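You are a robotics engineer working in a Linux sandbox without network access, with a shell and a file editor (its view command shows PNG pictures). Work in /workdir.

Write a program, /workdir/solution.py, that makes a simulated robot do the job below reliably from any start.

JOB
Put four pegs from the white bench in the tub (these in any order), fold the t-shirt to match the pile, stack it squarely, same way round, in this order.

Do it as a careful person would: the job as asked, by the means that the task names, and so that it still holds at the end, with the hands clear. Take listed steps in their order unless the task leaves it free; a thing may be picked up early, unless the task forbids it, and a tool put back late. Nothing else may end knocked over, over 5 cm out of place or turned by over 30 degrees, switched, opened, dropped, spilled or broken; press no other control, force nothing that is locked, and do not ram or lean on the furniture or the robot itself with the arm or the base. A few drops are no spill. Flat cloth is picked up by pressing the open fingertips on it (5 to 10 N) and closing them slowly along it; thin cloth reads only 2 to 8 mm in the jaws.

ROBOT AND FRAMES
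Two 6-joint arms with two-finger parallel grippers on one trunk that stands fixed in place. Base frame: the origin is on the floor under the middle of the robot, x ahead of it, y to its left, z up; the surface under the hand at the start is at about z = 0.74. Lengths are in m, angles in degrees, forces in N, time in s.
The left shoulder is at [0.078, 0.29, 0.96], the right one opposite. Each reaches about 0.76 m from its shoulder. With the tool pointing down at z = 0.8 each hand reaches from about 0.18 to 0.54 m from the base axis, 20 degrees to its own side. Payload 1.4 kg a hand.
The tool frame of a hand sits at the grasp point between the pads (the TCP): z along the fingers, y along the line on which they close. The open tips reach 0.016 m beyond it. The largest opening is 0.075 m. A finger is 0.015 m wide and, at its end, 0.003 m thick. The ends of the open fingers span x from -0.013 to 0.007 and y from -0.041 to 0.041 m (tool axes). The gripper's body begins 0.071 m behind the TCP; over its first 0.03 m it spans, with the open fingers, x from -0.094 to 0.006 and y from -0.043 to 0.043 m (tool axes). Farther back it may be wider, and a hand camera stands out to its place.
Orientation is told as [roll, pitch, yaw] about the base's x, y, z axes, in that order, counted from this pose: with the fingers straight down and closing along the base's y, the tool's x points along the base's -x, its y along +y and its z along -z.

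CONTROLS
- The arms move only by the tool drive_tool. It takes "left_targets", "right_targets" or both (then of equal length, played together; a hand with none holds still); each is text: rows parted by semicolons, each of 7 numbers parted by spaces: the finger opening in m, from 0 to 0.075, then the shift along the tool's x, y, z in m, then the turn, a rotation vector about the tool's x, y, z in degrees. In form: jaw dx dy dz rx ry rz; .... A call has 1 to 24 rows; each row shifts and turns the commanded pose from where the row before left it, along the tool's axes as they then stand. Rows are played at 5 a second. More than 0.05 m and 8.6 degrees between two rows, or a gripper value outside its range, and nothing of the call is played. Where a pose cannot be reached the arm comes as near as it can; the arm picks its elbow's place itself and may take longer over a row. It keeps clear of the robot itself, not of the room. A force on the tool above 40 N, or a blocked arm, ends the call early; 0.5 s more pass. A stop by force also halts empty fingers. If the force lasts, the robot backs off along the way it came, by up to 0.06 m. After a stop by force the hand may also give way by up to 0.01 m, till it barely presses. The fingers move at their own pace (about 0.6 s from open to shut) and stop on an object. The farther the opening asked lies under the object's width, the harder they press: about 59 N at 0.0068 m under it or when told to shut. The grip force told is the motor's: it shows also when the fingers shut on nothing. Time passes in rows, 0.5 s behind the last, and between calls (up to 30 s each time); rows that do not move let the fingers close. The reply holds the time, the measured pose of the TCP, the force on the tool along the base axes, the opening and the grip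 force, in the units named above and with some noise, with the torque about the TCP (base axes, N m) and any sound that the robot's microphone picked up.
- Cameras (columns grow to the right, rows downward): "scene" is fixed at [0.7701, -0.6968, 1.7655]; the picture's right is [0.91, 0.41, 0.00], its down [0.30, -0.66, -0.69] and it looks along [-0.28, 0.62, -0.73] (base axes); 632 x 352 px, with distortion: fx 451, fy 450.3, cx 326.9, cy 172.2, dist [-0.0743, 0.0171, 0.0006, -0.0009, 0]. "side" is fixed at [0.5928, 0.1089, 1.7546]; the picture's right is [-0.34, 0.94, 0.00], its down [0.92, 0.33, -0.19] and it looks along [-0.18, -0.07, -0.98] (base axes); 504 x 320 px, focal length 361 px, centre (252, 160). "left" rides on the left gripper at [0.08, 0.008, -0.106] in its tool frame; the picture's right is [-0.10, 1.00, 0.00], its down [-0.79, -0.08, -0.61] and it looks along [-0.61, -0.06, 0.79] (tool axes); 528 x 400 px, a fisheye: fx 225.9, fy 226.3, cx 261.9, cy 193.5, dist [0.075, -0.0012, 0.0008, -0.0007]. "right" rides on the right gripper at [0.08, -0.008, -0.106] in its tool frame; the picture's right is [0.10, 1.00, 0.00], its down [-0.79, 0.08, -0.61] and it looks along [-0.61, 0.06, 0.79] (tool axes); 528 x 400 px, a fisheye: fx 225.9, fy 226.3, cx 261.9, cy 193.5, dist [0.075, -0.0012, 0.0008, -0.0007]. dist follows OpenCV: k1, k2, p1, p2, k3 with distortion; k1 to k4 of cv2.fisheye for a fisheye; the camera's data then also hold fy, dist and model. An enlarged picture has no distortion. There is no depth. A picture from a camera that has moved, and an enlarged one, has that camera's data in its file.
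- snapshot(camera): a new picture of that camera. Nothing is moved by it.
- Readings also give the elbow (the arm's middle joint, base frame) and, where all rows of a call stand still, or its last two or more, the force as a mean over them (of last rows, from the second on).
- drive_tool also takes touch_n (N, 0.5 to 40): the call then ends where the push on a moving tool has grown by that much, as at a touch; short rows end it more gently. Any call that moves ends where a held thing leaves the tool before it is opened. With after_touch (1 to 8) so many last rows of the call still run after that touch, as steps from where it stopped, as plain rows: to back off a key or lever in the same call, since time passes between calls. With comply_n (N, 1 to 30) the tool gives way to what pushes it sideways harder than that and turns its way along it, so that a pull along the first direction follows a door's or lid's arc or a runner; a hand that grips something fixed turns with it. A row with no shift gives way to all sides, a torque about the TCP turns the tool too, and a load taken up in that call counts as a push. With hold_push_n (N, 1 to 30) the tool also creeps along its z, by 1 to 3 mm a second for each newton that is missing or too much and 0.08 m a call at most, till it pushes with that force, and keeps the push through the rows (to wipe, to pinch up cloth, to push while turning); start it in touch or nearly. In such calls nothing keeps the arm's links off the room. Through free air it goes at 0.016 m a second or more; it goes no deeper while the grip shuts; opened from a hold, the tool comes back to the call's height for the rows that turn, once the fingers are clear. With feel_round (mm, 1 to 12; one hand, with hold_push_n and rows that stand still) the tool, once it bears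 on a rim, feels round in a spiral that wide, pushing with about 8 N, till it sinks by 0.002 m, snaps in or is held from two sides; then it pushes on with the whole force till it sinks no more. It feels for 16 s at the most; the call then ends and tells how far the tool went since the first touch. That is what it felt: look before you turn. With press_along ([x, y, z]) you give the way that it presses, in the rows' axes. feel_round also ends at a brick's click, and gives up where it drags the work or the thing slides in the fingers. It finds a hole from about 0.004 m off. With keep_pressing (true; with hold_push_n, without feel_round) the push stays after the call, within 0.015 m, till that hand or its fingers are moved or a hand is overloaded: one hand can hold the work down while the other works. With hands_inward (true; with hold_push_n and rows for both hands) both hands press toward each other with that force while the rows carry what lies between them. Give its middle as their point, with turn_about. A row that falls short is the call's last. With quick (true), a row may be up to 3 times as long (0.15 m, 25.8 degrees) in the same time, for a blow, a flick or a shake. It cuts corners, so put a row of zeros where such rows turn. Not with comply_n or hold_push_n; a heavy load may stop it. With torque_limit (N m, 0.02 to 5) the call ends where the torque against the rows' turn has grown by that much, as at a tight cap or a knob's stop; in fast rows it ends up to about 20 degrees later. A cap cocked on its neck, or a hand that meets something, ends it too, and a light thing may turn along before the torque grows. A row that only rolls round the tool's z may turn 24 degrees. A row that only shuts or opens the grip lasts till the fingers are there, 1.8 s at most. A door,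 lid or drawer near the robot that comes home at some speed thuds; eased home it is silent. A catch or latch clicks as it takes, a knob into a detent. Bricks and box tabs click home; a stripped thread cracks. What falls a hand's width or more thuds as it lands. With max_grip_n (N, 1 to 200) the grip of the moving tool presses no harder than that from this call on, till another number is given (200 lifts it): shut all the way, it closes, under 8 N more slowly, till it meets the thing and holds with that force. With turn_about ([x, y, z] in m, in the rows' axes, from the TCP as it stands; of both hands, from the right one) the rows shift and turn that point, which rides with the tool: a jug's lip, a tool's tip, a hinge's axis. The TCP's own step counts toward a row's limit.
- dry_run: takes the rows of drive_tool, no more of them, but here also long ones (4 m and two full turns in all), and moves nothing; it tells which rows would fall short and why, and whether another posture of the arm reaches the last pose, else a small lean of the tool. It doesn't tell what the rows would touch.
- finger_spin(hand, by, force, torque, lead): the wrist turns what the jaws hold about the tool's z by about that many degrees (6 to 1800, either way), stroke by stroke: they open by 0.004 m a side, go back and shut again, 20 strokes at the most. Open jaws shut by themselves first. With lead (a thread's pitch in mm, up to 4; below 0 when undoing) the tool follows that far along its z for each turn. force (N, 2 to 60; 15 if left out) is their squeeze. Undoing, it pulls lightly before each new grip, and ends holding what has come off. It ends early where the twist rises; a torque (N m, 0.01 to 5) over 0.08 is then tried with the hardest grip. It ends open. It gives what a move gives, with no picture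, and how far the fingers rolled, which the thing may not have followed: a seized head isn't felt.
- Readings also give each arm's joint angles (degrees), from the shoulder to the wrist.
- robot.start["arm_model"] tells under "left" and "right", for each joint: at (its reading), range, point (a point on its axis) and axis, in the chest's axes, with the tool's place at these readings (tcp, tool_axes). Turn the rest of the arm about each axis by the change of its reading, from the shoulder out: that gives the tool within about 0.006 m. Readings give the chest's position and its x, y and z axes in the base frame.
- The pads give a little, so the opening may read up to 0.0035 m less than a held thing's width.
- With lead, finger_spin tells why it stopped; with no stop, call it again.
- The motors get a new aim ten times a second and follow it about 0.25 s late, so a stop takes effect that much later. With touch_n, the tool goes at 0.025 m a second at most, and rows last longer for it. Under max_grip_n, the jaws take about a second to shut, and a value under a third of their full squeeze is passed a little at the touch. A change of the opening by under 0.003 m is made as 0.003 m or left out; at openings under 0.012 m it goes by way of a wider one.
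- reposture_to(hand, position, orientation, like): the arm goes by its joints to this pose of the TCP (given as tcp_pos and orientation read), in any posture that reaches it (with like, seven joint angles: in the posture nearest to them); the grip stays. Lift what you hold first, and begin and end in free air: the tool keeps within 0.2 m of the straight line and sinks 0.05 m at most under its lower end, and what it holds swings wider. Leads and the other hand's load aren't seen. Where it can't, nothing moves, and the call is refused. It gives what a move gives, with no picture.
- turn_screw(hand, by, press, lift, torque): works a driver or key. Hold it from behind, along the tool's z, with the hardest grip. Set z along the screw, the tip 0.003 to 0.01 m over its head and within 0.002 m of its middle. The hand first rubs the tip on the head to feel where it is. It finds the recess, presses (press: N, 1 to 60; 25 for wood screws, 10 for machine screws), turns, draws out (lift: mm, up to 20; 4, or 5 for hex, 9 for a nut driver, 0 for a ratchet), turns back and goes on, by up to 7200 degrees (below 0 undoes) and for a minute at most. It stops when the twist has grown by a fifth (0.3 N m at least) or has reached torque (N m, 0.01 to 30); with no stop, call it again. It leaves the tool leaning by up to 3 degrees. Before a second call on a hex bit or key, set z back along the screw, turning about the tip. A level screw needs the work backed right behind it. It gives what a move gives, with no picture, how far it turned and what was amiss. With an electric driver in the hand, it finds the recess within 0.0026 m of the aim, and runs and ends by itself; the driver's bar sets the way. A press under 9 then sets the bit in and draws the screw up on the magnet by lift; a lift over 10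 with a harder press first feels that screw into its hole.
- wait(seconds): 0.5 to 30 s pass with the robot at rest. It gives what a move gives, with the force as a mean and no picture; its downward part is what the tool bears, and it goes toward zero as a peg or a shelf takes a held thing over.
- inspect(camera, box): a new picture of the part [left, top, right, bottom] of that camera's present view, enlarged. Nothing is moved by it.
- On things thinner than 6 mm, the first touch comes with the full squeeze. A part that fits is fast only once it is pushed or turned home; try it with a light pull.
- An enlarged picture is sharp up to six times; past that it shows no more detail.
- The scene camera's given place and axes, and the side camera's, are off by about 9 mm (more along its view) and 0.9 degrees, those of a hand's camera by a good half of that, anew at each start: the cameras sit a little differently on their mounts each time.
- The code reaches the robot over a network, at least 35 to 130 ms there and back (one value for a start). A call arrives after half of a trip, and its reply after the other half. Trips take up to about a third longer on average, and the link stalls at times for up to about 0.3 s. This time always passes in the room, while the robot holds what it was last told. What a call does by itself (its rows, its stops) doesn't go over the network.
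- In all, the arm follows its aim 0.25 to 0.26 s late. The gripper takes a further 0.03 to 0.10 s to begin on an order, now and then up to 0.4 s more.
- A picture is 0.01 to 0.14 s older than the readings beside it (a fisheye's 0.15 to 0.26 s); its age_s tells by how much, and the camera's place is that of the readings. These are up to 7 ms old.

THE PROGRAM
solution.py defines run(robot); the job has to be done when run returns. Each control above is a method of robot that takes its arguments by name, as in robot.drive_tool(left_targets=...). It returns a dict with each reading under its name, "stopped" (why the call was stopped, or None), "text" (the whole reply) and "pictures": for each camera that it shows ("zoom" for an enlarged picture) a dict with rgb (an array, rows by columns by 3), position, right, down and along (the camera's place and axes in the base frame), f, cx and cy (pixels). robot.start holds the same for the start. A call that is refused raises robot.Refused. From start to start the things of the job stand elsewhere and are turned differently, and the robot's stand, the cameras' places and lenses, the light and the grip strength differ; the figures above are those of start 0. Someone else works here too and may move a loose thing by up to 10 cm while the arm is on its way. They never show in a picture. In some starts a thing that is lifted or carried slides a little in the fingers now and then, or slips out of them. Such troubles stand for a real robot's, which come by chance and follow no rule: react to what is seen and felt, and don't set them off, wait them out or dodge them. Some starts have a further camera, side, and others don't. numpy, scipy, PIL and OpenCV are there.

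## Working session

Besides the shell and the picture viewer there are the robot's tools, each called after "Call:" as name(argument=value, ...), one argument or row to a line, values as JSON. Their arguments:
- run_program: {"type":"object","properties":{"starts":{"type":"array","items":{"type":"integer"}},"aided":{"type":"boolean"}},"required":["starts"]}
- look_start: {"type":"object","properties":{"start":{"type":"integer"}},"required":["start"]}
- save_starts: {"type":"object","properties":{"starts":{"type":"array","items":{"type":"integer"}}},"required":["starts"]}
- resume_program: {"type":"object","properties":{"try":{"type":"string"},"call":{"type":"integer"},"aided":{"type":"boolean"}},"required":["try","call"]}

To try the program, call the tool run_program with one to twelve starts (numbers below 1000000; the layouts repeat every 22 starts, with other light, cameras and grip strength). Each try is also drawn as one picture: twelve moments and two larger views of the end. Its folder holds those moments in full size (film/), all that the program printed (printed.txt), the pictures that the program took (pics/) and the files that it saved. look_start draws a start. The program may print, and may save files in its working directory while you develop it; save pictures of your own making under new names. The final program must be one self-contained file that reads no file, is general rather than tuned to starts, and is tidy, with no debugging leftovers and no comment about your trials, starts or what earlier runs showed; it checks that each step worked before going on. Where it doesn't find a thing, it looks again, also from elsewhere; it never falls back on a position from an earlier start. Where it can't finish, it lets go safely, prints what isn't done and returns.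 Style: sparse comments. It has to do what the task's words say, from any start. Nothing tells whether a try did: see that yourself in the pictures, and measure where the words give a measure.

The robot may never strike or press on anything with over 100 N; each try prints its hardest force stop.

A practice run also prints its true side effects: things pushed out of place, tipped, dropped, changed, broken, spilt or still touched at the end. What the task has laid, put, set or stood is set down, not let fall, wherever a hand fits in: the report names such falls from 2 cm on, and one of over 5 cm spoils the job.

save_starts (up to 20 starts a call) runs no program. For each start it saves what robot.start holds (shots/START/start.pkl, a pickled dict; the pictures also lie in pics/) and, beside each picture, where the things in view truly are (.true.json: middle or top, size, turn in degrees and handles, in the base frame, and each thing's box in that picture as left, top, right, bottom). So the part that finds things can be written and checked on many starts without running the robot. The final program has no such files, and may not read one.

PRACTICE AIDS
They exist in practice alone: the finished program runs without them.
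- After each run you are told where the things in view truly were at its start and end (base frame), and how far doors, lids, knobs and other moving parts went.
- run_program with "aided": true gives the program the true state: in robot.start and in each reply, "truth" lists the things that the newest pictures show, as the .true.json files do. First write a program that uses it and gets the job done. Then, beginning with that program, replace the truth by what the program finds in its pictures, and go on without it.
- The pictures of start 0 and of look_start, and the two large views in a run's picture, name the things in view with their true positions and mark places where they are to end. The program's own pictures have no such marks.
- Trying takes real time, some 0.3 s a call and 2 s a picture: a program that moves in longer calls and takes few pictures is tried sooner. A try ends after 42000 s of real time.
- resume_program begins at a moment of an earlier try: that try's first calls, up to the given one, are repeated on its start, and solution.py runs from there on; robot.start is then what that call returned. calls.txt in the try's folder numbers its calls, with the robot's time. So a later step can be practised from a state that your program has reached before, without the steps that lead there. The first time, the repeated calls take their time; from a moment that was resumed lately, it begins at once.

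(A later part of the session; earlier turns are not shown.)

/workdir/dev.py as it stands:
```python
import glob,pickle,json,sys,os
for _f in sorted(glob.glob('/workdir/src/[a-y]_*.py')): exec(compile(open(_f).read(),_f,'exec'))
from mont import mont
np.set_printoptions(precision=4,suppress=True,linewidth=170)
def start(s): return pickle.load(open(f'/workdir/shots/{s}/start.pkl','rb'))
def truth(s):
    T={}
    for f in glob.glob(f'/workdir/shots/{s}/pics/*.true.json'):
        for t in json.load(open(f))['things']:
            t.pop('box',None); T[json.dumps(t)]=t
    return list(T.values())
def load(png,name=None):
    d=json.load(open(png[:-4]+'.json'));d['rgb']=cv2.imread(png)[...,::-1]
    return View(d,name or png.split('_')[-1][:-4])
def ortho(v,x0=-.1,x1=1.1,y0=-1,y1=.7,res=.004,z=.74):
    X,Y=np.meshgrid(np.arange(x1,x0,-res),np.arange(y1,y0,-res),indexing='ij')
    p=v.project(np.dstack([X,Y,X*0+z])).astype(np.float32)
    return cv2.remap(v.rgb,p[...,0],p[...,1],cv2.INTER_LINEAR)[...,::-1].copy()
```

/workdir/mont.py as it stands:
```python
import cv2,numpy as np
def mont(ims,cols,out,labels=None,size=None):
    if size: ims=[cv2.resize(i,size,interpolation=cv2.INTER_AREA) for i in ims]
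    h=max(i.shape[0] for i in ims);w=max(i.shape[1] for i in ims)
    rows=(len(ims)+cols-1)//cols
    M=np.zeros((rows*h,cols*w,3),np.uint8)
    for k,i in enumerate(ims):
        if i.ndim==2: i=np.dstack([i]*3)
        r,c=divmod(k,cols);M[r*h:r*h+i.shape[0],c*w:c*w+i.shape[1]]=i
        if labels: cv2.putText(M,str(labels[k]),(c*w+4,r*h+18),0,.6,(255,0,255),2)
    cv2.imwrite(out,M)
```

```bash
cd /workdir && cat sim/lab.py sim/go.py sim/u1.py && sed -n 1,200p sim/bot.py
```

```text
from pol import *
from multiprocessing import Pool
cv2.setNumThreads(0)
def fly(r,course,speed,axes=None):
    for k,pair in enumerate(course):
        A=[r.cmd[h][1] for h in HANDS] if axes is None else axes[k]
        now=np.array([tip_of(r.cmd[h]) for h in HANDS]);r.move({h:(pair[i]-A[i][:,2]*TIP,A[i]) for i,h in enumerate(HANDS)},max(norm(pair-now).max()/speed,.1))
def take(r,pts,out,jaw=.042):
    pinch(r,{h:(pts[i]+.004*way(out[i]),wrap(out[i]-90-swivel(pts),180)+swivel(pts)) for i,h in enumerate(HANDS)},.008) if 0 else None
    tw=wrap(np.array(out)-90-swivel(pts),180);g=lambda z,j:{h:(at(pts[i]+j/2*way(out[i]),z),facing(tw[i]+swivel(pts)),j) for i,h in enumerate(HANDS)}
    r.move(g(.85,jaw),.3);r.move({},.5);r.move(g(.75,jaw),.3);r.move({},.5);r.move(g(.755,0),.8);return tw
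def hang(r,pts,tw,heights,span,lane=.03,x=.42):
    go(r,at(pts,.84),.4,tw);go(r,abreast((pts.mean(0)+[x,lane])/2,1.04,span,swivel(pts)/2),.6,tw);go(r,abreast([x,lane],heights,span),.6,tw);r.move({},.8)
def pic(r,res=.004,tilt=0): return r.c.picture(res,(.17,.85,-.36,.38),tilt)
def sheet(f,jobs,cols=10):
    R=Pool(2).map(f,jobs,1);F=sum(R,[]);mont([x[0] for x in F],cols,'/workdir/v/a.png',[x[1] for x in F])
# usage: go.py sid[:seed] ... [key=value]; runs solution.py on the stand-in, logs in tmp/w/<sid>_<seed>/
import shutil,time,traceback
from world import *
KW={a.split('=')[0]:eval(a.split('=')[1]) for a in sys.argv[1:] if '=' in a};SRC=open('/workdir/solution.py').read()
def one(a):
    sid,seed=(list(map(int,a.split(':')))+[0])[:2];d=f'/workdir/tmp/w/{sid}_{seed}';shutil.rmtree(d,ignore_errors=True);os.makedirs(d);os.chdir(d)
    b=world(sid,seed,**KW);G={'BOT':b};exec(compile(SRC,'/workdir/solution.py','exec'),G);t0=Frame(b.tub.origin,b.tub.yaw);p0=b.pile.origin.copy();t=time.time()
    try: G['run'](b)
    except Exception: return a+' '+traceback.format_exc()[-700:]
    F=[l.split('FAIL')[1].strip()[:40] for l in open('log.txt') if 'FAIL' in l]
    return f"{a} t={b.t:.0f}/{time.time()-t:.0f} pegs {sum((abs(b.tub.local(f.origin))<.05).all() for f in b.pegs)} tub {norm(b.tub.origin-t0.origin):.3f} {wrap(b.tub.yaw-t0.yaw):.0f} pile {norm(b.pile.origin-p0):.3f} {b.issues[:3]} {len(F)} {sorted(set(F))}"
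if __name__=='__main__':
    from multiprocessing import Pool
    cv2.setNumThreads(0)
    for o in Pool(2).imap(one,[a for a in sys.argv[1:] if '=' not in a]): print(o,flush=True)
from lab import *
def f(kw):
    r=Rig(near=.2,**kw);out=[];lab=' '.join('%g'%v for v in kw.values())
    r.c.flat((.45,0),90,1);r.move({},.3);F=Frame((.45,0),90);pts=F.world([HEM_GRIP*MIRROR,HEM_GRIP]);tw=take(r,pts,[90-135,90+135]);sp=.305
    hang(r,pts,tw,1.23,sp);r.move({},.8);C=[abreast([x,.03],z,sp) for x,z in((.69,1.21),(.55,1.),(.37,.82),(.3,.76))]
    fly(r,C[:1],.45);fly(r,C[1:3],.43);fly(r,C[3:],.23);let(r);out.append((pic(r),lab))
    r.c.flat((.5,0),0,1);r.move({},.3);F=Frame((.5,0),0);pts=F.world([SLEEVE_GRIP,HEM_GRIP]);tw=take(r,pts,[77,135]);sp=.316;hang(r,pts,tw,[1.29,1.205],sp,.08)
    c=.285;fl=np.array([.135,.051]);y=.187-np.array([0,sp])
    for x,z,T in[([.69,.69],[1.28,1.195],.6),([.56,.57],[1.08,1.0],.85),([c-.01,c+.025],[.94,.86],1.15),([c-.042,c-.008],[.925,.845],.6),(c+.1*fl,.752+fl,.35),(c+.55*fl,.755+.65*fl,.4),(c+fl-.008,.77+0*fl,.45)]: go(r,np.c_[x,y,z],T)
    let(r);out.append((pic(r),'%.3f'%r.c.X[:,2].max()));return out
sheet(f,[dict(c=c,damp=d,fr=fr,mu=.8) for c in(.01,.014,.018) for d,fr in((.3,.5),(1.5,.5),(4,.5),(4,1),(8,.5))])
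# stand-in robot: kinematic arms, local cloth, simple cameras
import sys,pickle,json,glob,os
sys.path[:0]=['/workdir','/workdir/sim']
for _f in('a_kin','b_cam'): exec(compile(open(f'/workdir/src/{_f}.py').read(),f'/workdir/src/{_f}.py','exec'))
from cloth import Cloth,fish
from mont import mont
PILETEX=np.zeros((250,220,3),np.uint8);PILETEX[:]=(48,120,118);fish(PILETEX,110,165,1.);cv2.ellipse(PILETEX,(110,0),(62,55),0,0,180,(30,85,85),3)
class Rig:
    """cloth + two floating grippers"""
    def __init__(s,near=.27,pile=((.48,-.58),0),seed=0,left=.55,byaw=0,fr=.5,**kw):
        s.fr=fr;s.c=Cloth(**kw);s.rng=np.random.default_rng(seed);s.near=near;s.pile=Frame(*pile);s.t=0;s.awake=1.;s.film=[];s.every=None;s.depth=None;s.tub=None;s.pegs=[];s.got={}
        s.bench=Frame(Frame((0,0),byaw).world([near+.42,left-.72]),byaw);s.setboxes()
        s.cmd={h:[np.array([.3,SIGN[h]*.3,1.3]),DOWNWARD.copy(),OPEN] for h in HANDS};s.p={h:list(v) for h,v in s.cmd.items()};s.f={h:s.cmd[h][0].copy() for h in HANDS}
        s.pin={h:[] for h in HANDS};s.closing={h:False for h in HANDS};s.ten=np.zeros(3);s.geo=9;s.press={h:0 for h in HANDS}
    def setboxes(s): s.c.boxes([(at(s.bench.origin,.64),s.bench.yaw,[.42,.72,.1],s.fr),(at(s.pile.origin,.72),s.pile.yaw,[.122,.1075,.061],.6),([0,0,.87],0,[.125,.38,.03],.3)]+([(at(s.tub.origin,.72),s.tub.yaw,[.065,.055,.07],.3)] if s.tub else []))
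    def layers(s,xy):
        X=s.c.X[:,:3].astype(float);T=s.c.T;a=X[T[:,0],:2];u=X[T[:,1],:2]-a;v=X[T[:,2],:2]-a;d=xy-a;den=u[:,0]*v[:,1]-u[:,1]*v[:,0]+1e-15
        p=(d[:,0]*v[:,1]-d[:,1]*v[:,0])/den;q=(u[:,0]*d[:,1]-u[:,1]*d[:,0])/den;B=np.c_[1-p-q,p,q]
        return sorted([(B[t]@X[T[t],2],t,B[t],(u[t],v[t],den[t])) for t in np.where(B.min(1)>=0)[0]],key=lambda l:-l[0])
    def floor(s,xy): return .781 if (abs(s.pile.local(xy))<[.122,.1075]).all() else .74
    def grab(s,h):
        pos,ax,jaw=s.p[h];F=s.hf(h);z=(pos+ax[:,2]*TIP)[2]
        for f in s.pegs+[s.tub]:
            if f and((z<.756 and(abs(f.local(F.origin))<[.035,.015]).all()) if f is not s.tub else(z<.785 and abs((abs(f.local(F.origin))-[.065,.055]).max())<.018)):
                s.got[h]=(f,F.local(f.origin),f.yaw-F.yaw,.0027 if f is s.tub else .014);return
        tips=[pos+ax[:,2]*TIP+ax[:,1]*k*jaw/2 for k in(-1,0,1)]
        L=[[l for l in s.layers(t[:2]) if l[0]>t[2]-.012] for t in tips];n=[len(l) for l in L]
        if max(n)==0: return
        if min(n[0],n[2])==0 and max(n[0],n[2])>0: k=0 if n[0] else 2;take=s.depth or 8
        else: k=1 if n[1] else 0;take=s.depth or s.rng.choice([2,2,3,4])
        for i,(z,t,b,(u,v,den)) in enumerate(L[k][:take]):
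            d=ax[:2,0]*.006;p=(d[0]*v[1]-d[1]*v[0])/den;q=(u[0]*d[1]-u[1]*d[0])/den;db=np.array([-p-q,p,q])
            for e in((-1,1) if abs(db).max()<.45 else(0,)):
                w=b+e*db;x=w@s.c.X[s.c.T[t],:3];o=ax.T@(x-pos)-[0,(k-1)*jaw/2,0]
                s.pin[h].append(dict(v=s.c.T[t],w=w,o=o,k=k-1,i=i,end=np.array([e*.006,0,TIP-.002])+[0,(k-1)*-.003*i,-.003*(min(take,n[k])-1-i)*(k==1)]))
        if all(s.pin.values()):
            s.geo=min(max(norm(a['w']@s.c.U[a['v']]-b['w']@s.c.U[b['v']]),a['w']@s.c.geo[np.ix_(a['v'],b['v'])]@b['w']-.005) for a in s.pin['left'] for b in s.pin['right'])
    def hf(s,h): p,a,_=s.p[h];return Frame(p+a[:,2]*TIP,heading(a[:,1]))
    def rigid(s):
        for h,(f,xy,yaw,w) in list(s.got.items()):
            R=[(g,f.local(g.origin),g.yaw-f.yaw) for g in s.pegs if f is s.tub and norm(g.origin-f.origin)<.055];F=s.hf(h);f.__init__(F.world(xy),F.yaw+yaw)
            for g,o,y in R: g.__init__(f.world(o),f.yaw+y)
            if s.cmd[h][2]>w+.004 and s.cmd[h][2]>s.p[h][2]: del s.got[h];s.setboxes()
        for h in HANDS:
            p,a,j=s.p[h];t=p+a[:,2]*TIP;d=t[:2]-s.__dict__.setdefault('lt',{}).get(h,t)[:2];s.lt[h]=t;L=s.pile.local(t);g=np.array([.122,.1075])-abs(L)
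            if s.pin[h] or t[2]>.785: continue
            for f in s.pegs:
                if h not in s.got and j<.008 and t[2]<.755 and(abs(f.local(t))<[.039,.01]).all(): f.origin=f.origin+d
            if g.min()>.02 and s.press[h]>2: pass
            elif t[2]<.775 and -.008<g.min()<.02: k=g.argmin();n=-s.pile.axes[k]*np.sign(L[k]);d=d*(d@n>0)
            else: continue
            on=(abs(s.pile.local(s.c.X[:,:2]))<.14).all(1).mean()>.8;s.pile.origin=s.pile.origin+d;s.setboxes()
            if on: s.c.X[:,:2]+=d
    def held(s,h): return np.mean([p['w']@s.c.U[p['v']] for p in s.pin[h][:2]],0) if s.pin[h] else None
    def tick(s):
        c=s.c;s.t+=.025;pos={}
        for h in HANDS:
            s.f[h]=s.f[h]+(s.cmd[h][0]-s.f[h])*.2;pos[h]=s.f[h].copy();ax=s.p[h][1]=s.p[h][1]@turn(turn_of(s.p[h][1].T@s.cmd[h][1])*.2)
            low=pos[h]+ax[:,2]*TIP;pen=s.floor(low)+.002-(low[2]-abs(ax[2,1])*s.p[h][2]/2-abs(ax[2,0])*.008);s.press[h]=max(pen,0)*500;pos[h][2]+=max(pen,0)
        d=pos['left']-pos['right'];T=max(norm(d)-s.geo,0)/(2/500+1/600) if all(s.pin.values()) else 0;s.ten=unit(d)*T
        for h in HANDS:
            s.p[h][0]=pos[h]-SIGN[h]*s.ten/500;j=s.p[h][2];g=s.cmd[h][2]
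            if g<j-.002 and not s.closing[h] and not s.pin[h]: s.closing[h]=True;s.grab(h)
            if g>=j-1e-4: s.closing[h]=False
            if g>j+.002 and j>.012 and s.pin[h]: s.pin[h]=[];s.awake=1.5
            s.p[h][2]=j+np.clip(g-j,-.0015 if s.pin[h] else -.003,.003)
        n=0;s.rigid()
        for h in HANDS:
            p,ax,j=s.p[h]
            for q in s.pin[h]:
                q['o']+=np.clip(q['end']-q['o'],-.0006,.0006);c.PV[n]=q['v'];c.PB[n,:3]=q['w'];c.PC[n]=q['w']@c.X[q['v']];c.PG[n,:3]=p+ax@(q['o']+[0,q['k']*j/2,0]);n+=1
        k=0
        for h in HANDS:
            p,ax,j=s.p[h]
            for a,b,r0,r1 in([[-.012,j/2,-.025],[-.04,j/2,-.07],.008,.03],[[-.012,-j/2,-.025],[-.04,-j/2,-.07],.008,.03],[[-.044,0,-.1],[-.044,0,-.17],.045,.04],[[.087,0,-.116],[0,0,-.118],.018,.01]):
                if norm(c.X[:,:3]-p-ax@a).min()<.09: c.CAP[k,:,:3]=[p+ax@a,ax@(np.array(b)-a),[r0,r1-r0,0]];k+=1
        if n: s.awake=1.5
        if s.awake>0: s.awake-=.025;c.m.set(npin=n,ncap=k);c.run(25)
        if s.every and int(s.t/s.every)!=int((s.t-.025)/s.every) and s.awake>0: s.snap()
    def snap(s,label=None,tilt=0,res=.004):
        box=(.13,.87,-.78,.42);im=s.c.picture(res,box,tilt);P=lambda p:(int((box[3]-p[1])/res),int((box[1]-p[0])/res))
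        if not tilt:
            for f,hx,hy in[(s.pile,.122,.1075),(s.bench,.42,.72)]+([(s.tub,.065,.055)] if s.tub else []):
                cv2.polylines(im,[np.array([P(f.world([a*hx,b*hy])) for a,b in((1,1),(1,-1),(-1,-1),(-1,1))])],True,(60,60,200))
            for h in HANDS:
                if s.p[h][0][2]<1.0 or s.pin[h]: cv2.circle(im,P(s.p[h][0]),3,(255,0,0) if h=='left' else(0,0,255),-1)
        s.film.append((im,label or '%.0f'%s.t))
    def show(s,out='/workdir/v/a.png',cols=6): mont([f[0] for f in s.film],cols,out,[f[1] for f in s.film])
    def move(s,goals,secs):
        a={h:list(s.cmd[h]) for h in goals};n=max(1,round(secs/.025));r={h:turn_of(a[h][1].T@g[1]) for h,g in goals.items()}
        for i in range(1,n+1):
            for h,g in goals.items(): s.cmd[h]=[a[h][0]+(g[0]-a[h][0])*i/n,a[h][1]@turn(r[h]*i/n),g[2] if len(g)>2 else a[h][2]]
            s.tick()
    def point(s,u,d):
        c=s.c;D=norm(c.U-[u,d]);k=np.argsort(D)[:6];A=np.c_[c.U[k]-[u,d],np.ones(6)];return np.linalg.lstsq(A,c.X[k,:3].astype(float),rcond=None)[0][2]
    def score(s,frame=None):
        L=(frame or s.pile).local(s.c.X[:,:2]);lo,hi=L.min(0),L.max(0);neck=s.point(0,.03);top=s.layers(s.point(0,.07)[:2])
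        m=np.zeros((400,400),np.uint8)
        for t in s.c.T: cv2.fillConvexPoly(m,(L[t]*500+200).round().astype(np.int32),1)
        (cx,cy),(a,b),ang=cv2.minAreaRect(L.astype(np.float32));sw=abs(wrap(ang,180))>45
        return dict(edges=(np.r_[hi,-lo]-[.122,.1075]*2).round(3).tolist(),size=np.round([b,a] if sw else[a,b],3).tolist(),yaw=round(wrap(ang,90)),fill=round(float(m.sum()*4e-6/((a+.002)*(b+.002))),2),neck=(frame or s.pile).local(neck).round(3).tolist(),
                    up=bool(top and s.c.front[top[0][1]] and s.c.U[s.c.T[top[0][1]],1].mean()<.12),z=np.percentile(s.c.X[:,2],[0,100]).round(3).tolist())
class Bot(Rig):
    class Refused(Exception): pass
    def __init__(s,sid,err=.003,noside=False,**kw):
        Rig.__init__(s,**kw);S=pickle.load(open(f'/workdir/shots/{sid}/start.pkl','rb'));s.S=S;s.issues=[]
        s.arm={h:Arm(h,S['arm_model'][h],np.array(S['chest position'])) for h in HANDS};s.cam={k:dict(v) for k,v in S['pictures'].items() if not(noside and k=='side')};s.mount={}
        for h in HANDS:
            p,a=s.arm[h].tcp0,s.arm[h].axes0;s.cmd[h]=[p,a,OPEN];s.p[h]=[p,a,OPEN];s.f[h]=p;v=View(s.cam[h],h);s.mount[h]=(a.T@(v.pos-p),a.T@v.axes)
        s.off={k:s.rng.normal(0,err,3) for k in s.cam};s.start=dict(S,pictures=s.cam)
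    def reply(s,text='',stopped=None,pictures={}):
        o={'time_s':s.t,'text':text,'stopped':stopped,'pictures':pictures,'chest position':s.S['chest position']}
        for h in HANDS:
            p,a,j=s.p[h];q=s.arm[h].solve(p,a)[0];n=len({x['i'] for x in s.pin[h]})
            o.update({h+'_tcp_pos':p.tolist(),h+'_orientation':Rotation.from_matrix(a@DOWNWARD).as_euler('xyz',degrees=True).tolist(),h+'_gripper_width':max(j,.0021*n,s.got[h][3] if h in s.got else 0),h+'_grasp_force':59*(j<.002),
                      h+'_contact_force':(-SIGN[h]*s.ten+UP*s.press[h]+s.rng.normal(0,1,3)).tolist(),h+'_joint angles':np.insert(q,2,0).tolist()})
        return o
    def drive_tool(s,quick=False,**k):
        R={h:np.array([[float(x) for x in r.split()] for r in k[h+'_targets'].split(';')]) for h in HANDS if h+'_targets' in k};n=len(next(iter(R.values())));assert n<=24;text=''
        for i in range(n):
            G={}
            for h,r in R.items():
                r=r[i];m=3 if quick else 1
                if norm(r[1:4])>.05*m or norm(r[4:])>8.6*m: raise s.Refused(f'row too long {h} {i} {r}')
                p,a,j=s.cmd[h];G[h]=(p+a@r[1:4],a@turn(r[4:]),r[0])
            Q={h:s.arm[h].solve(*G.get(h,s.cmd[h])[:2]) for h in HANDS};B=[s.arm[h].balls(Q[h][0],s.p[h][2]) for h in HANDS]
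            bad=[h+' limit '+str(Q[h][0].round()) for h in R if Q[h][1].min()<-.5]
            d=(norm(B[0][:,None,:3]-B[1][:,:3])-B[0][:,None,3]-B[1][:,3]).min()
            if d<-.002: bad.append('meet %.3f'%d)
            for h,b in zip(HANDS,B):
                e=(norm(np.maximum(abs(b[3:,:3]-[0,0,.87])-[.125,.38,.027],0))-b[3:,3]).min()
                if e<-.003: s.issues.append(f'{s.t:.0f} {h} platform {e:.3f}')
                if (b[:-4,2]-b[:-4,3]).min()<.738: s.issues.append(f'{s.t:.0f} {h} bench')
                if (s.bench.local(b)[:,1]+b[:,3]).max()>.75: s.issues.append(f'{s.t:.0f} {h} wall')
            if bad: text='out of reach '+str(bad);s.issues.append(f'{s.t:.0f} row {i}/{n} {text}');break
            still=all(abs(r[i,1:]).max()<1e-6 for r in R.values());dj=max(abs(G[h][2]-s.p[h][2]) for h in G)
            s.move(G,max(.2,dj/.06) if still else .2)
            if norm(s.ten)>22: s.issues.append(f'{s.t:.0f} tension {norm(s.ten):.0f}')
        s.move({},.6);return s.reply(text)
    def reposture_to(s,hand,position,orientation,like=None): s.move({hand:(np.array(position),Rotation.from_euler('xyz',orientation,degrees=True).as_matrix()@DOWNWARD)},1);return s.reply()
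    def wait(s,seconds): s.move({},seconds);return s.reply()
    def camera(s,name):
        d=dict(s.cam[name])
        if name in HANDS:
            p,a,_=s.p[name];d['position']=p+a@s.mount[name][0];d['right'],d['down'],d['along']=(a@s.mount[name][1]).T
        return d
    def render(s,d,name):
        v=View(d,name);v.pos=v.pos+s.off[name];w,h=v.size;key=(name,round(d['f'],1),round(d['cx'],1),w,h);C=s.__dict__.setdefault('rays',{})
        if key not in C: C[key]=cv2.resize(v.local_rays(np.dstack(np.meshgrid((np.arange(w//4)+.5)*w/(w//4)-.5,(np.arange(h//4)+.5)*h/(h//4)-.5))).astype(np.float32),(w,h))
        ray=C[key]@v.axes.T.astype(np.float32);rz=np.minimum(ray[...,2],-1e-3);im=np.zeros((h,w,3),np.float32);im[:]=(190,135,95);Z=np.full((h,w),9,np.float32)
        def slab(f,half,z,col):
            t=(z-v.pos[2])/rz;L=f.local(v.pos[:2]+ray[...,:2]*t[...,None]).astype(np.float32);m=(abs(L[...,0])<half[0])&(abs(L[...,1])<half[1])&(t>0);Z[m]=t[m]
            im[m]=col if col is not None else cv2.remap(PILETEX,110-L[...,1]*1000,125-L[...,0]*1000,cv2.INTER_LINEAR)[m]
        slab(s.bench,(.42,.72),.739,(205,203,198))
        for z in(.745,.763): slab(s.pile,(.122,.1075),z,(28,80,78))
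        slab(s.pile,(.122,.1075),.78,None)
        if s.tub:
            for z in(.75,.79): slab(s.tub,(.065,.055),z,(175,140,25))
        for f in s.pegs: slab(f,(.039,.009),.75,(160,45,35))
        slab(Frame((0,0),0),(.125,.38),.9,(70,70,72))
        c=s.c;X=c.X[:,:3].astype(float);z,I,A=c.draw(v.project(X),norm(X-v.pos),np.c_[c.U,.45+.55*abs(c.normals()@[-.3,.35,.89]),X[:,2]],c.T,w,h);m=z<Z
        im[m]=c.colour(z,I,A,max(.6,.008*v.focal[0]/norm(X.mean(0)-v.pos)))[m];Z=np.minimum(Z,z)
        for hand in HANDS:
            for k,b in enumerate(s.arm[hand].balls(s.arm[hand].solve(*s.p[hand][:2])[0],s.p[hand][2])):
                r=b[:3]-v.pos;l=norm(r)
                if l>.06 and r@v.axes[:,2]>0: im[(ray@(r/l).astype(np.float32)>np.sqrt(1-min(.75*b[3]/l,.99)**2))&(Z>l-b[3])]=(215,215,215) if k in(0,1,5,6,7) else(50,50,50)
        return dict(d,rgb=np.clip(cv2.GaussianBlur(im,(0,0),.6)+s.rng.normal(0,1.5,im.shape),0,255).astype(np.uint8))
    def snapshot(s,camera): s.move({},.1);return s.reply(pictures={camera:s.render(s.camera(camera),camera)})
    def inspect(s,camera,box):
        s.move({},.1);d=s.camera(camera);v=View(d,camera);l,t,r,b=box;R=v.local_rays(np.array([[l,t],[r,t],[l,b],[r,b]])-.5);xy=R[:,:2]/np.maximum(R[:,2:],.3);lo,hi=xy.min(0),xy.max(0)
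        f=min((v.size/(hi-lo)).min(),v.focal[0]*6);c=v.size/2-(lo+hi)/2*f
        d={k:d[k] for k in('position','right','down','along','rgb')};d.update(f=f,cx=c[0],cy=c[1]);return s.reply(pictures={'zoom':s.render(d,camera)})
```

```bash
cd /workdir && cat src/f_pegs.py && cat show.py && ls runs | tail -20
```

```text
# ---------------------------------------------------------------- pegs and tub

TUB_SIDING = np.array([0.48, 0.38])


def cheapest(plans):
    return min(filter(None, plans), key=lambda plan: plan.cost, default=None)


def priced(plan, extra, limit=np.inf):
    return plan._replace(cost=plan.cost + extra) if plan and plan.cost < limit else None


class Pegs:
    """Puts pegs in the tub, and shifts the tub when it is too far off or in the way."""

    def __init__(self, bench):
        self.bench, self.body = bench, bench.body
        self.stored = self.turns = 0
        self.tub_home = self.tub_yaw = None
        self.doubted = False

    def mind_heap(self):
        if self.bench.shirt is not None:
            box, size = box_of(self.bench.grid.xy[self.bench.shirt])
            self.body.room.boxes["shirt"] = box, np.maximum(size / 2 - 0.035, 0.01), BENCH, BENCH + 0.065

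    def transfer(self, hand, peg, spot=None):
        """The best plan for picking a peg up and setting it down level, in the tub or else on a spot of the bench."""
        out, plans = self.body.arm[hand].bearing, []
        if spot is None:
            (place, height), grips, limit = self.next_berth(), [0], 4
        else:
            place, height = Frame(spot, peg.yaw + out(spot) - out(peg.origin)), BENCH + 0.006
            grips, limit = [0, -0.015, 0.015, -0.027, 0.027], 25
        for grip, flip in itertools.product(grips, (0, 180)):
            here, there = peg.world([grip, 0]), Frame(place.origin, place.yaw + flip).world([grip, 0])
            twist = wrap(place.yaw + flip - peg.yaw - out(there) + out(here))
            yaw = peg.yaw + out(there) - out(here) + twist
            path = [Station(at(here, BENCH + 0.1), peg.yaw), Station(at(here, BENCH + 0.03), peg.yaw, LOOSE, STIFF),
                    Station(at(here, BENCH + 0.004), peg.yaw, (0.14, 0.02, 0.17), RIGID),
                    Station(at(there, BENCH + 0.14), yaw, LOOSE, (0, 0.2, 0.2)),
                    Station(at(there, BENCH + 0.07), yaw, LOOSE, RIGID), Station(at(there, height), yaw, SUPPLE, RIGID)]
            if abs(twist) < 125:
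                plans.append(priced(self.body.plan({hand: path}, 0.045), 200 * abs(grip), limit))
        return cheapest(plans)

    def next_berth(self):
        """Three pegs go side by side on the tub's floor, and further ones across them."""
        tub = self.bench.tub
        if self.stored < 3:
            return Frame(tub.world([(-0.023, 0.023, 0)[self.stored], 0]), tub.yaw + 90), BENCH + 0.014
        return Frame(tub.origin, tub.yaw), BENCH + 0.028

    def store_one(self):
        bench, arms = self.bench, self.body.arm
        self.mind_heap()
        if norm(bench.tub.origin - arms["left"].base) > 0.545:
            return self.set_tub_aside()
        self.turns += 1
        peg = bench.pegs[self.turns % len(bench.pegs)]
        hands = sorted(HANDS, key=lambda h: abs(norm(peg.origin - arms[h].base) - 0.35))
        for spot, hand in itertools.product((None, bench.free_spot((0.45, 0.12), 0.085, bench.pegs)), hands):
            if self.transfer(hand, peg, spot):
                return self.move_peg(hand, peg, spot)
        return self.draw_nearer(hands[0], peg)

    def move_peg(self, hand, peg, spot):
        body, plan = self.body, self.transfer(hand, peg, spot)
        Move(body).begin(plan, 0.045).pause(3).play(max_grip_n=200)
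        seen = [m.frame for m in self.bench.eyes.look(hand).marks(["peg"])]
        seen = [f for f in seen if norm(f.origin - peg.origin) < 0.12 and norm(f.origin - self.bench.tub.origin) > 0.06
                and all(norm(f.origin - other.origin) > 0.02 for other in self.bench.pegs if other is not peg)]
        log("peg", hand, peg.origin, plan.cost, [f.origin - peg.origin for f in seen])  #DEV
        if seen:
            peg = min(seen, key=lambda f: norm(f.origin - peg.origin))
            plan = self.transfer(hand, peg, spot)
            if not plan:
                raise Failure("the peg has moved")
        Move(body).begin(plan).take(plan, 1, speed=0.17).take(plan, 2, speed=0.05).pause(2).grip([hand], 0, 4).play()
        log("gripped", body.tip(hand), body.width(hand), body.force(hand))  #DEV
        if not 0.008 < body.width(hand) < 0.03:
            raise Failure("the fingers missed the peg")
        Move(body).take(plan, 0).begin(plan, station=3).pause(2).play()
        if spot is None and self.bench.tub_has_moved(hand):
            self.bench.survey()
            if not (self.bench.tub and self.transfer(hand, peg)):
                spot = peg.origin
            plan = self.transfer(hand, peg, spot) or plan
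            Move(body).begin(plan, station=3).play()
        Move(body).take(plan, 4, speed=0.2).take(plan, 5, speed=0.06).play()
        log("lowered", body.tip(hand), body.width(hand), body.force(hand))  #DEV
        if body.width(hand) < 0.006:
            raise Failure("the peg slipped out")
        Move(body).grip([hand], body.width(hand) + 0.012).pause(2).take(plan, 4, speed=0.12).take(plan, 3).play()
        self.stored += spot is None

    def draw_nearer(self, hand, peg):
        """Hooks the shut fingertips behind a peg that is too far off to grip, and draws it in."""
        out = self.body.arm[hand].bearing(peg.origin)
        along, across = peg.axes * np.sign(peg.axes @ way(out))[:, None]
        pull = -unit(across + 1.5 * way(out))
        for back, beyond in ((0.004, 0.028), (0.014, 0.024), (0.024, 0.022), (0.03, 0.016)):
            spot = peg.origin - back * along + beyond * across
            steps = ((0, 0.07), (0, 0.03), (0, 0.001), (0.085, 0.001), (0.075, 0.08))
            plan = cheapest(priced(self.body.plan({hand: [Station(at(spot + far * pull, BENCH + up), out + spin, SUPPLE, STIFF)
                                                          for far, up in steps]}, 0.004), 0, 45) for spin in (-25, 0, 25))
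            if plan:
                log("hook", peg.origin, back, plan.cost, plan.poses[hand][2][1][2])  #DEV
                return Move(self.body).begin(plan, 0.004).take(plan, 1, speed=0.12).take(plan, 2, speed=0.04).pause(1) \
                    .take(plan, 3, speed=0.05).pause(1).take(plan, 4).play()
        raise Failure("a peg is out of reach")

    def tub_in_the_way(self):
        return self.bench.tub.world(corners_of(TUB_HALF - 0.008))[:, 1].min() < 0.315

    def set_tub_aside(self):
        self.body.room.boxes.pop("tub", None)
        spot = self.bench.free_spot(TUB_SIDING, 0.12 if self.bench.pegs else 0.085, self.bench.pegs, (1, 3))
        halfway = self.bench.free_spot((0.5, 0.2), 0.12, self.bench.pegs)
        self.move_tub([Frame(spot, yaw) for yaw in (0, 180)], [Frame(spot, yaw) for yaw in (90, 270)],
                      [Frame(halfway, yaw) for yaw in range(0, 360, 90)])

    def tub_is_home(self):
        tub, home = self.bench.tub, self.tub_home
        return not home or tub and norm(tub.origin - home.origin) < 0.034 and abs(wrap(tub.yaw - home.yaw, 90)) < 20

    def return_tub(self):
        home = self.tub_home
        inward = unit(self.body.arm["left"].base - home.origin)
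        self.move_tub([home], [Frame(home.origin + 0.015 * inward, home.yaw + spin) for spin in (0, -10, 10)],
                      [Frame(home.origin + 0.15 * inward, home.yaw)])

    def tub_routes(self, tub, goals):
        """Plans, each with its goal, for carrying the tub by one of its walls."""
        for goal, side, along in itertools.product(goals, range(4), (0, -0.022, 0.022)):
            wall = Frame((0, 0), 90 * side).world([TUB_HALF[side % 2] - 0.003, along])
            spin, yaw = wrap(goal.yaw - tub.yaw), tub.yaw + 90 * side + 90
            path = []
            for share, up in ((0, 0.09), (0, 0.036), (0, 0), (0, 0.05), (0.5, 0.05), (1, 0.05), (1, -0.002), (1, 0.08)):
                frame = Frame(tub.origin + share * (goal.origin - tub.origin), tub.yaw + share * spin)
                path.append(Station(at(frame.world(wall), TUB_RIM - 0.021 + up), yaw + share * spin,
                                    LOOSE if up else (0.4, 0.04, 0.6), RIGID if 1 < len(path) < 7 else STIFF))
            plan = abs(spin) < 100 and priced(self.body.plan({"left": path}, 0.04), 150 * abs(along) + abs(spin) / 30, 40)
            if plan:
                yield plan, goal

    def move_tub(self, *choices):
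        """Carries the tub to a goal of the first choice that the arm can serve."""
        body, tub, hand = self.body, self.bench.tub, "left"
        if self.tub_home:
            tub = Frame(tub.origin, self.tub_yaw + wrap(tub.yaw - self.tub_yaw, 90))
        body.room.boxes.pop("tub", None)
        routes = next(filter(None, (list(self.tub_routes(tub, goals)) for goals in choices)), None)
        body.room.boxes["tub"] = tub, TUB_HALF, BENCH, TUB_RIM
        if not routes:
            raise Failure("the tub cannot be reached")
        plan, goal = min(routes, key=lambda route: route[0].cost)
        log("tub plan", plan.cost, goal.origin, goal.yaw, plan.poses[hand][2][1][:, 2])  #DEV
        Move(body).begin(plan, 0.04).pause(2).play()
        self.doubted = not self.doubted and self.bench.tub_has_moved(hand)
        if self.doubted:
            raise Failure("the tub has moved")
        Move(body).take(plan, 1, speed=0.15).take(plan, 2, speed=0.05).pause(1).grip([hand], 0, 4).pause(2).play(max_grip_n=30)
        log("tub gripped", body.tip(hand), body.width(hand), body.force(hand))  #DEV
        if body.width(hand) < 0.001:
            raise Failure("the fingers missed the tub's wall")
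        self.tub_home, self.tub_yaw = self.tub_home or tub, tub.yaw + wrap(goal.yaw - tub.yaw) / 2
        Move(body).take(plan, 3, speed=0.06).take(plan, 4, 5, speed=0.13).pause(1).take(plan, 6, speed=0.04).pause(1).play()
        self.tub_yaw = goal.yaw
        Move(body).grip([hand], 0.025).pause(2).take(plan, 7, speed=0.12).play(max_grip_n=200)
# usage: show.py dir... [res=] [cols=] [only=labels] [cam=]
exec(open('/workdir/dev.py').read())
def log(*a): pass
def steps(d):
    out=[]
    with open(d+'/steps.pkl','rb') as f:
        while True:
            try: s=pickle.load(f)
            except Exception: return out
            S=[]
            for v in s['sights']:
                o=Sight.__new__(Sight);o.__dict__.update(v);h,w=o.rgb.shape[:2];o.masks={'clear':np.unpackbits(v['clear'])[:h*w].reshape(h,w).astype(np.float32)}
                patch=o.project(at(Grid((0.3,-0.65),(0.8,0.4),0.02).xy,BENCH));patch=o.rgb[tuple(patch[o.inside(patch)].astype(int).T[::-1])];patch=patch if len(patch)>20 else o.rgb[::8,::8].reshape(-1,3)
                o.white=np.median(patch[patch.min(1)>=np.percentile(patch.min(1),80)],0);o.colour=np.moveaxis(o.rgb/np.float32(np.maximum(o.white,1)),-1,0);S.append(o)
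            s['sights']=S;out.append(s)
def top(s,box=(.17,.85,-.36,.38),res=.004,z=.75,cam=None,lines=True):
    X,Y=np.meshgrid(np.arange(box[1],box[0],-res),np.arange(box[3],box[2],-res),indexing='ij');im=np.zeros(X.shape+(3,),np.uint8)
    for v in s['sights'][::-1]:
        if cam and v.name!=cam: continue
        p=v.project(np.dstack([X,Y,X*0+z])).astype(np.float32);m=cv2.remap(v.masks['clear'],p,None,1)>(.5 if not cam else -1)
        im[m]=np.clip(cv2.remap(v.rgb,p,None,cv2.INTER_CUBIC)[m]/v.white*235,0,255)[:,::-1]
    px=lambda p:np.int32((np.array([box[1],box[3]])-np.array(p)[:,:2])[:,::-1]/res)
    if lines:
        for l in s['lines']: cv2.polylines(im,[px(l)],len(l)==4 or len(l)>30,(0,255,255) if len(l)==2 else(0,0,255))
        if s.get('pile'): cv2.polylines(im,[px(Frame(*s['pile']).world(corners_of(PILE_HALF)))],True,(255,0,0))
    return im
if __name__=='__main__':
    K=dict(res=.004,cols=10,only=None,cam=None,box=(.17,.85,-.36,.38),z=.75,lines=True);K.update({a.split('=')[0]:eval(a.split('=')[1]) for a in sys.argv[1:] if '=' in a});ims=[];L=[]
    for d in [a for a in sys.argv[1:] if '=' not in a]:
        for s in steps(d):
            if 'pile' not in s or K['only'] and s['label'] not in K['only']: continue
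            b=K['box']
            if s['label']=='push' or s['label']=='end' and s['outline'] is None: b=(b[0],b[1],s['pile'][0][1]-(b[3]-b[2])/2,s['pile'][0][1]+(b[3]-b[2])/2)
            ims.append(top(s,b,K['res'],K['z'],K['cam'],K['lines']));L.append(d.rstrip('/').split('/')[-1].split('start')[-1]+' '+s['label'])
    mont(ims,K['cols'],'/workdir/v/a.png',L)
013_start16
013_start18
013_start20
013_start21
013_start4
013_start5
013_start6
013_start9
014_start0
014_start10
014_start11
014_start12
014_start14
014_start16
014_start17
014_start19
014_start2
014_start6
014_start7
014_start8
```

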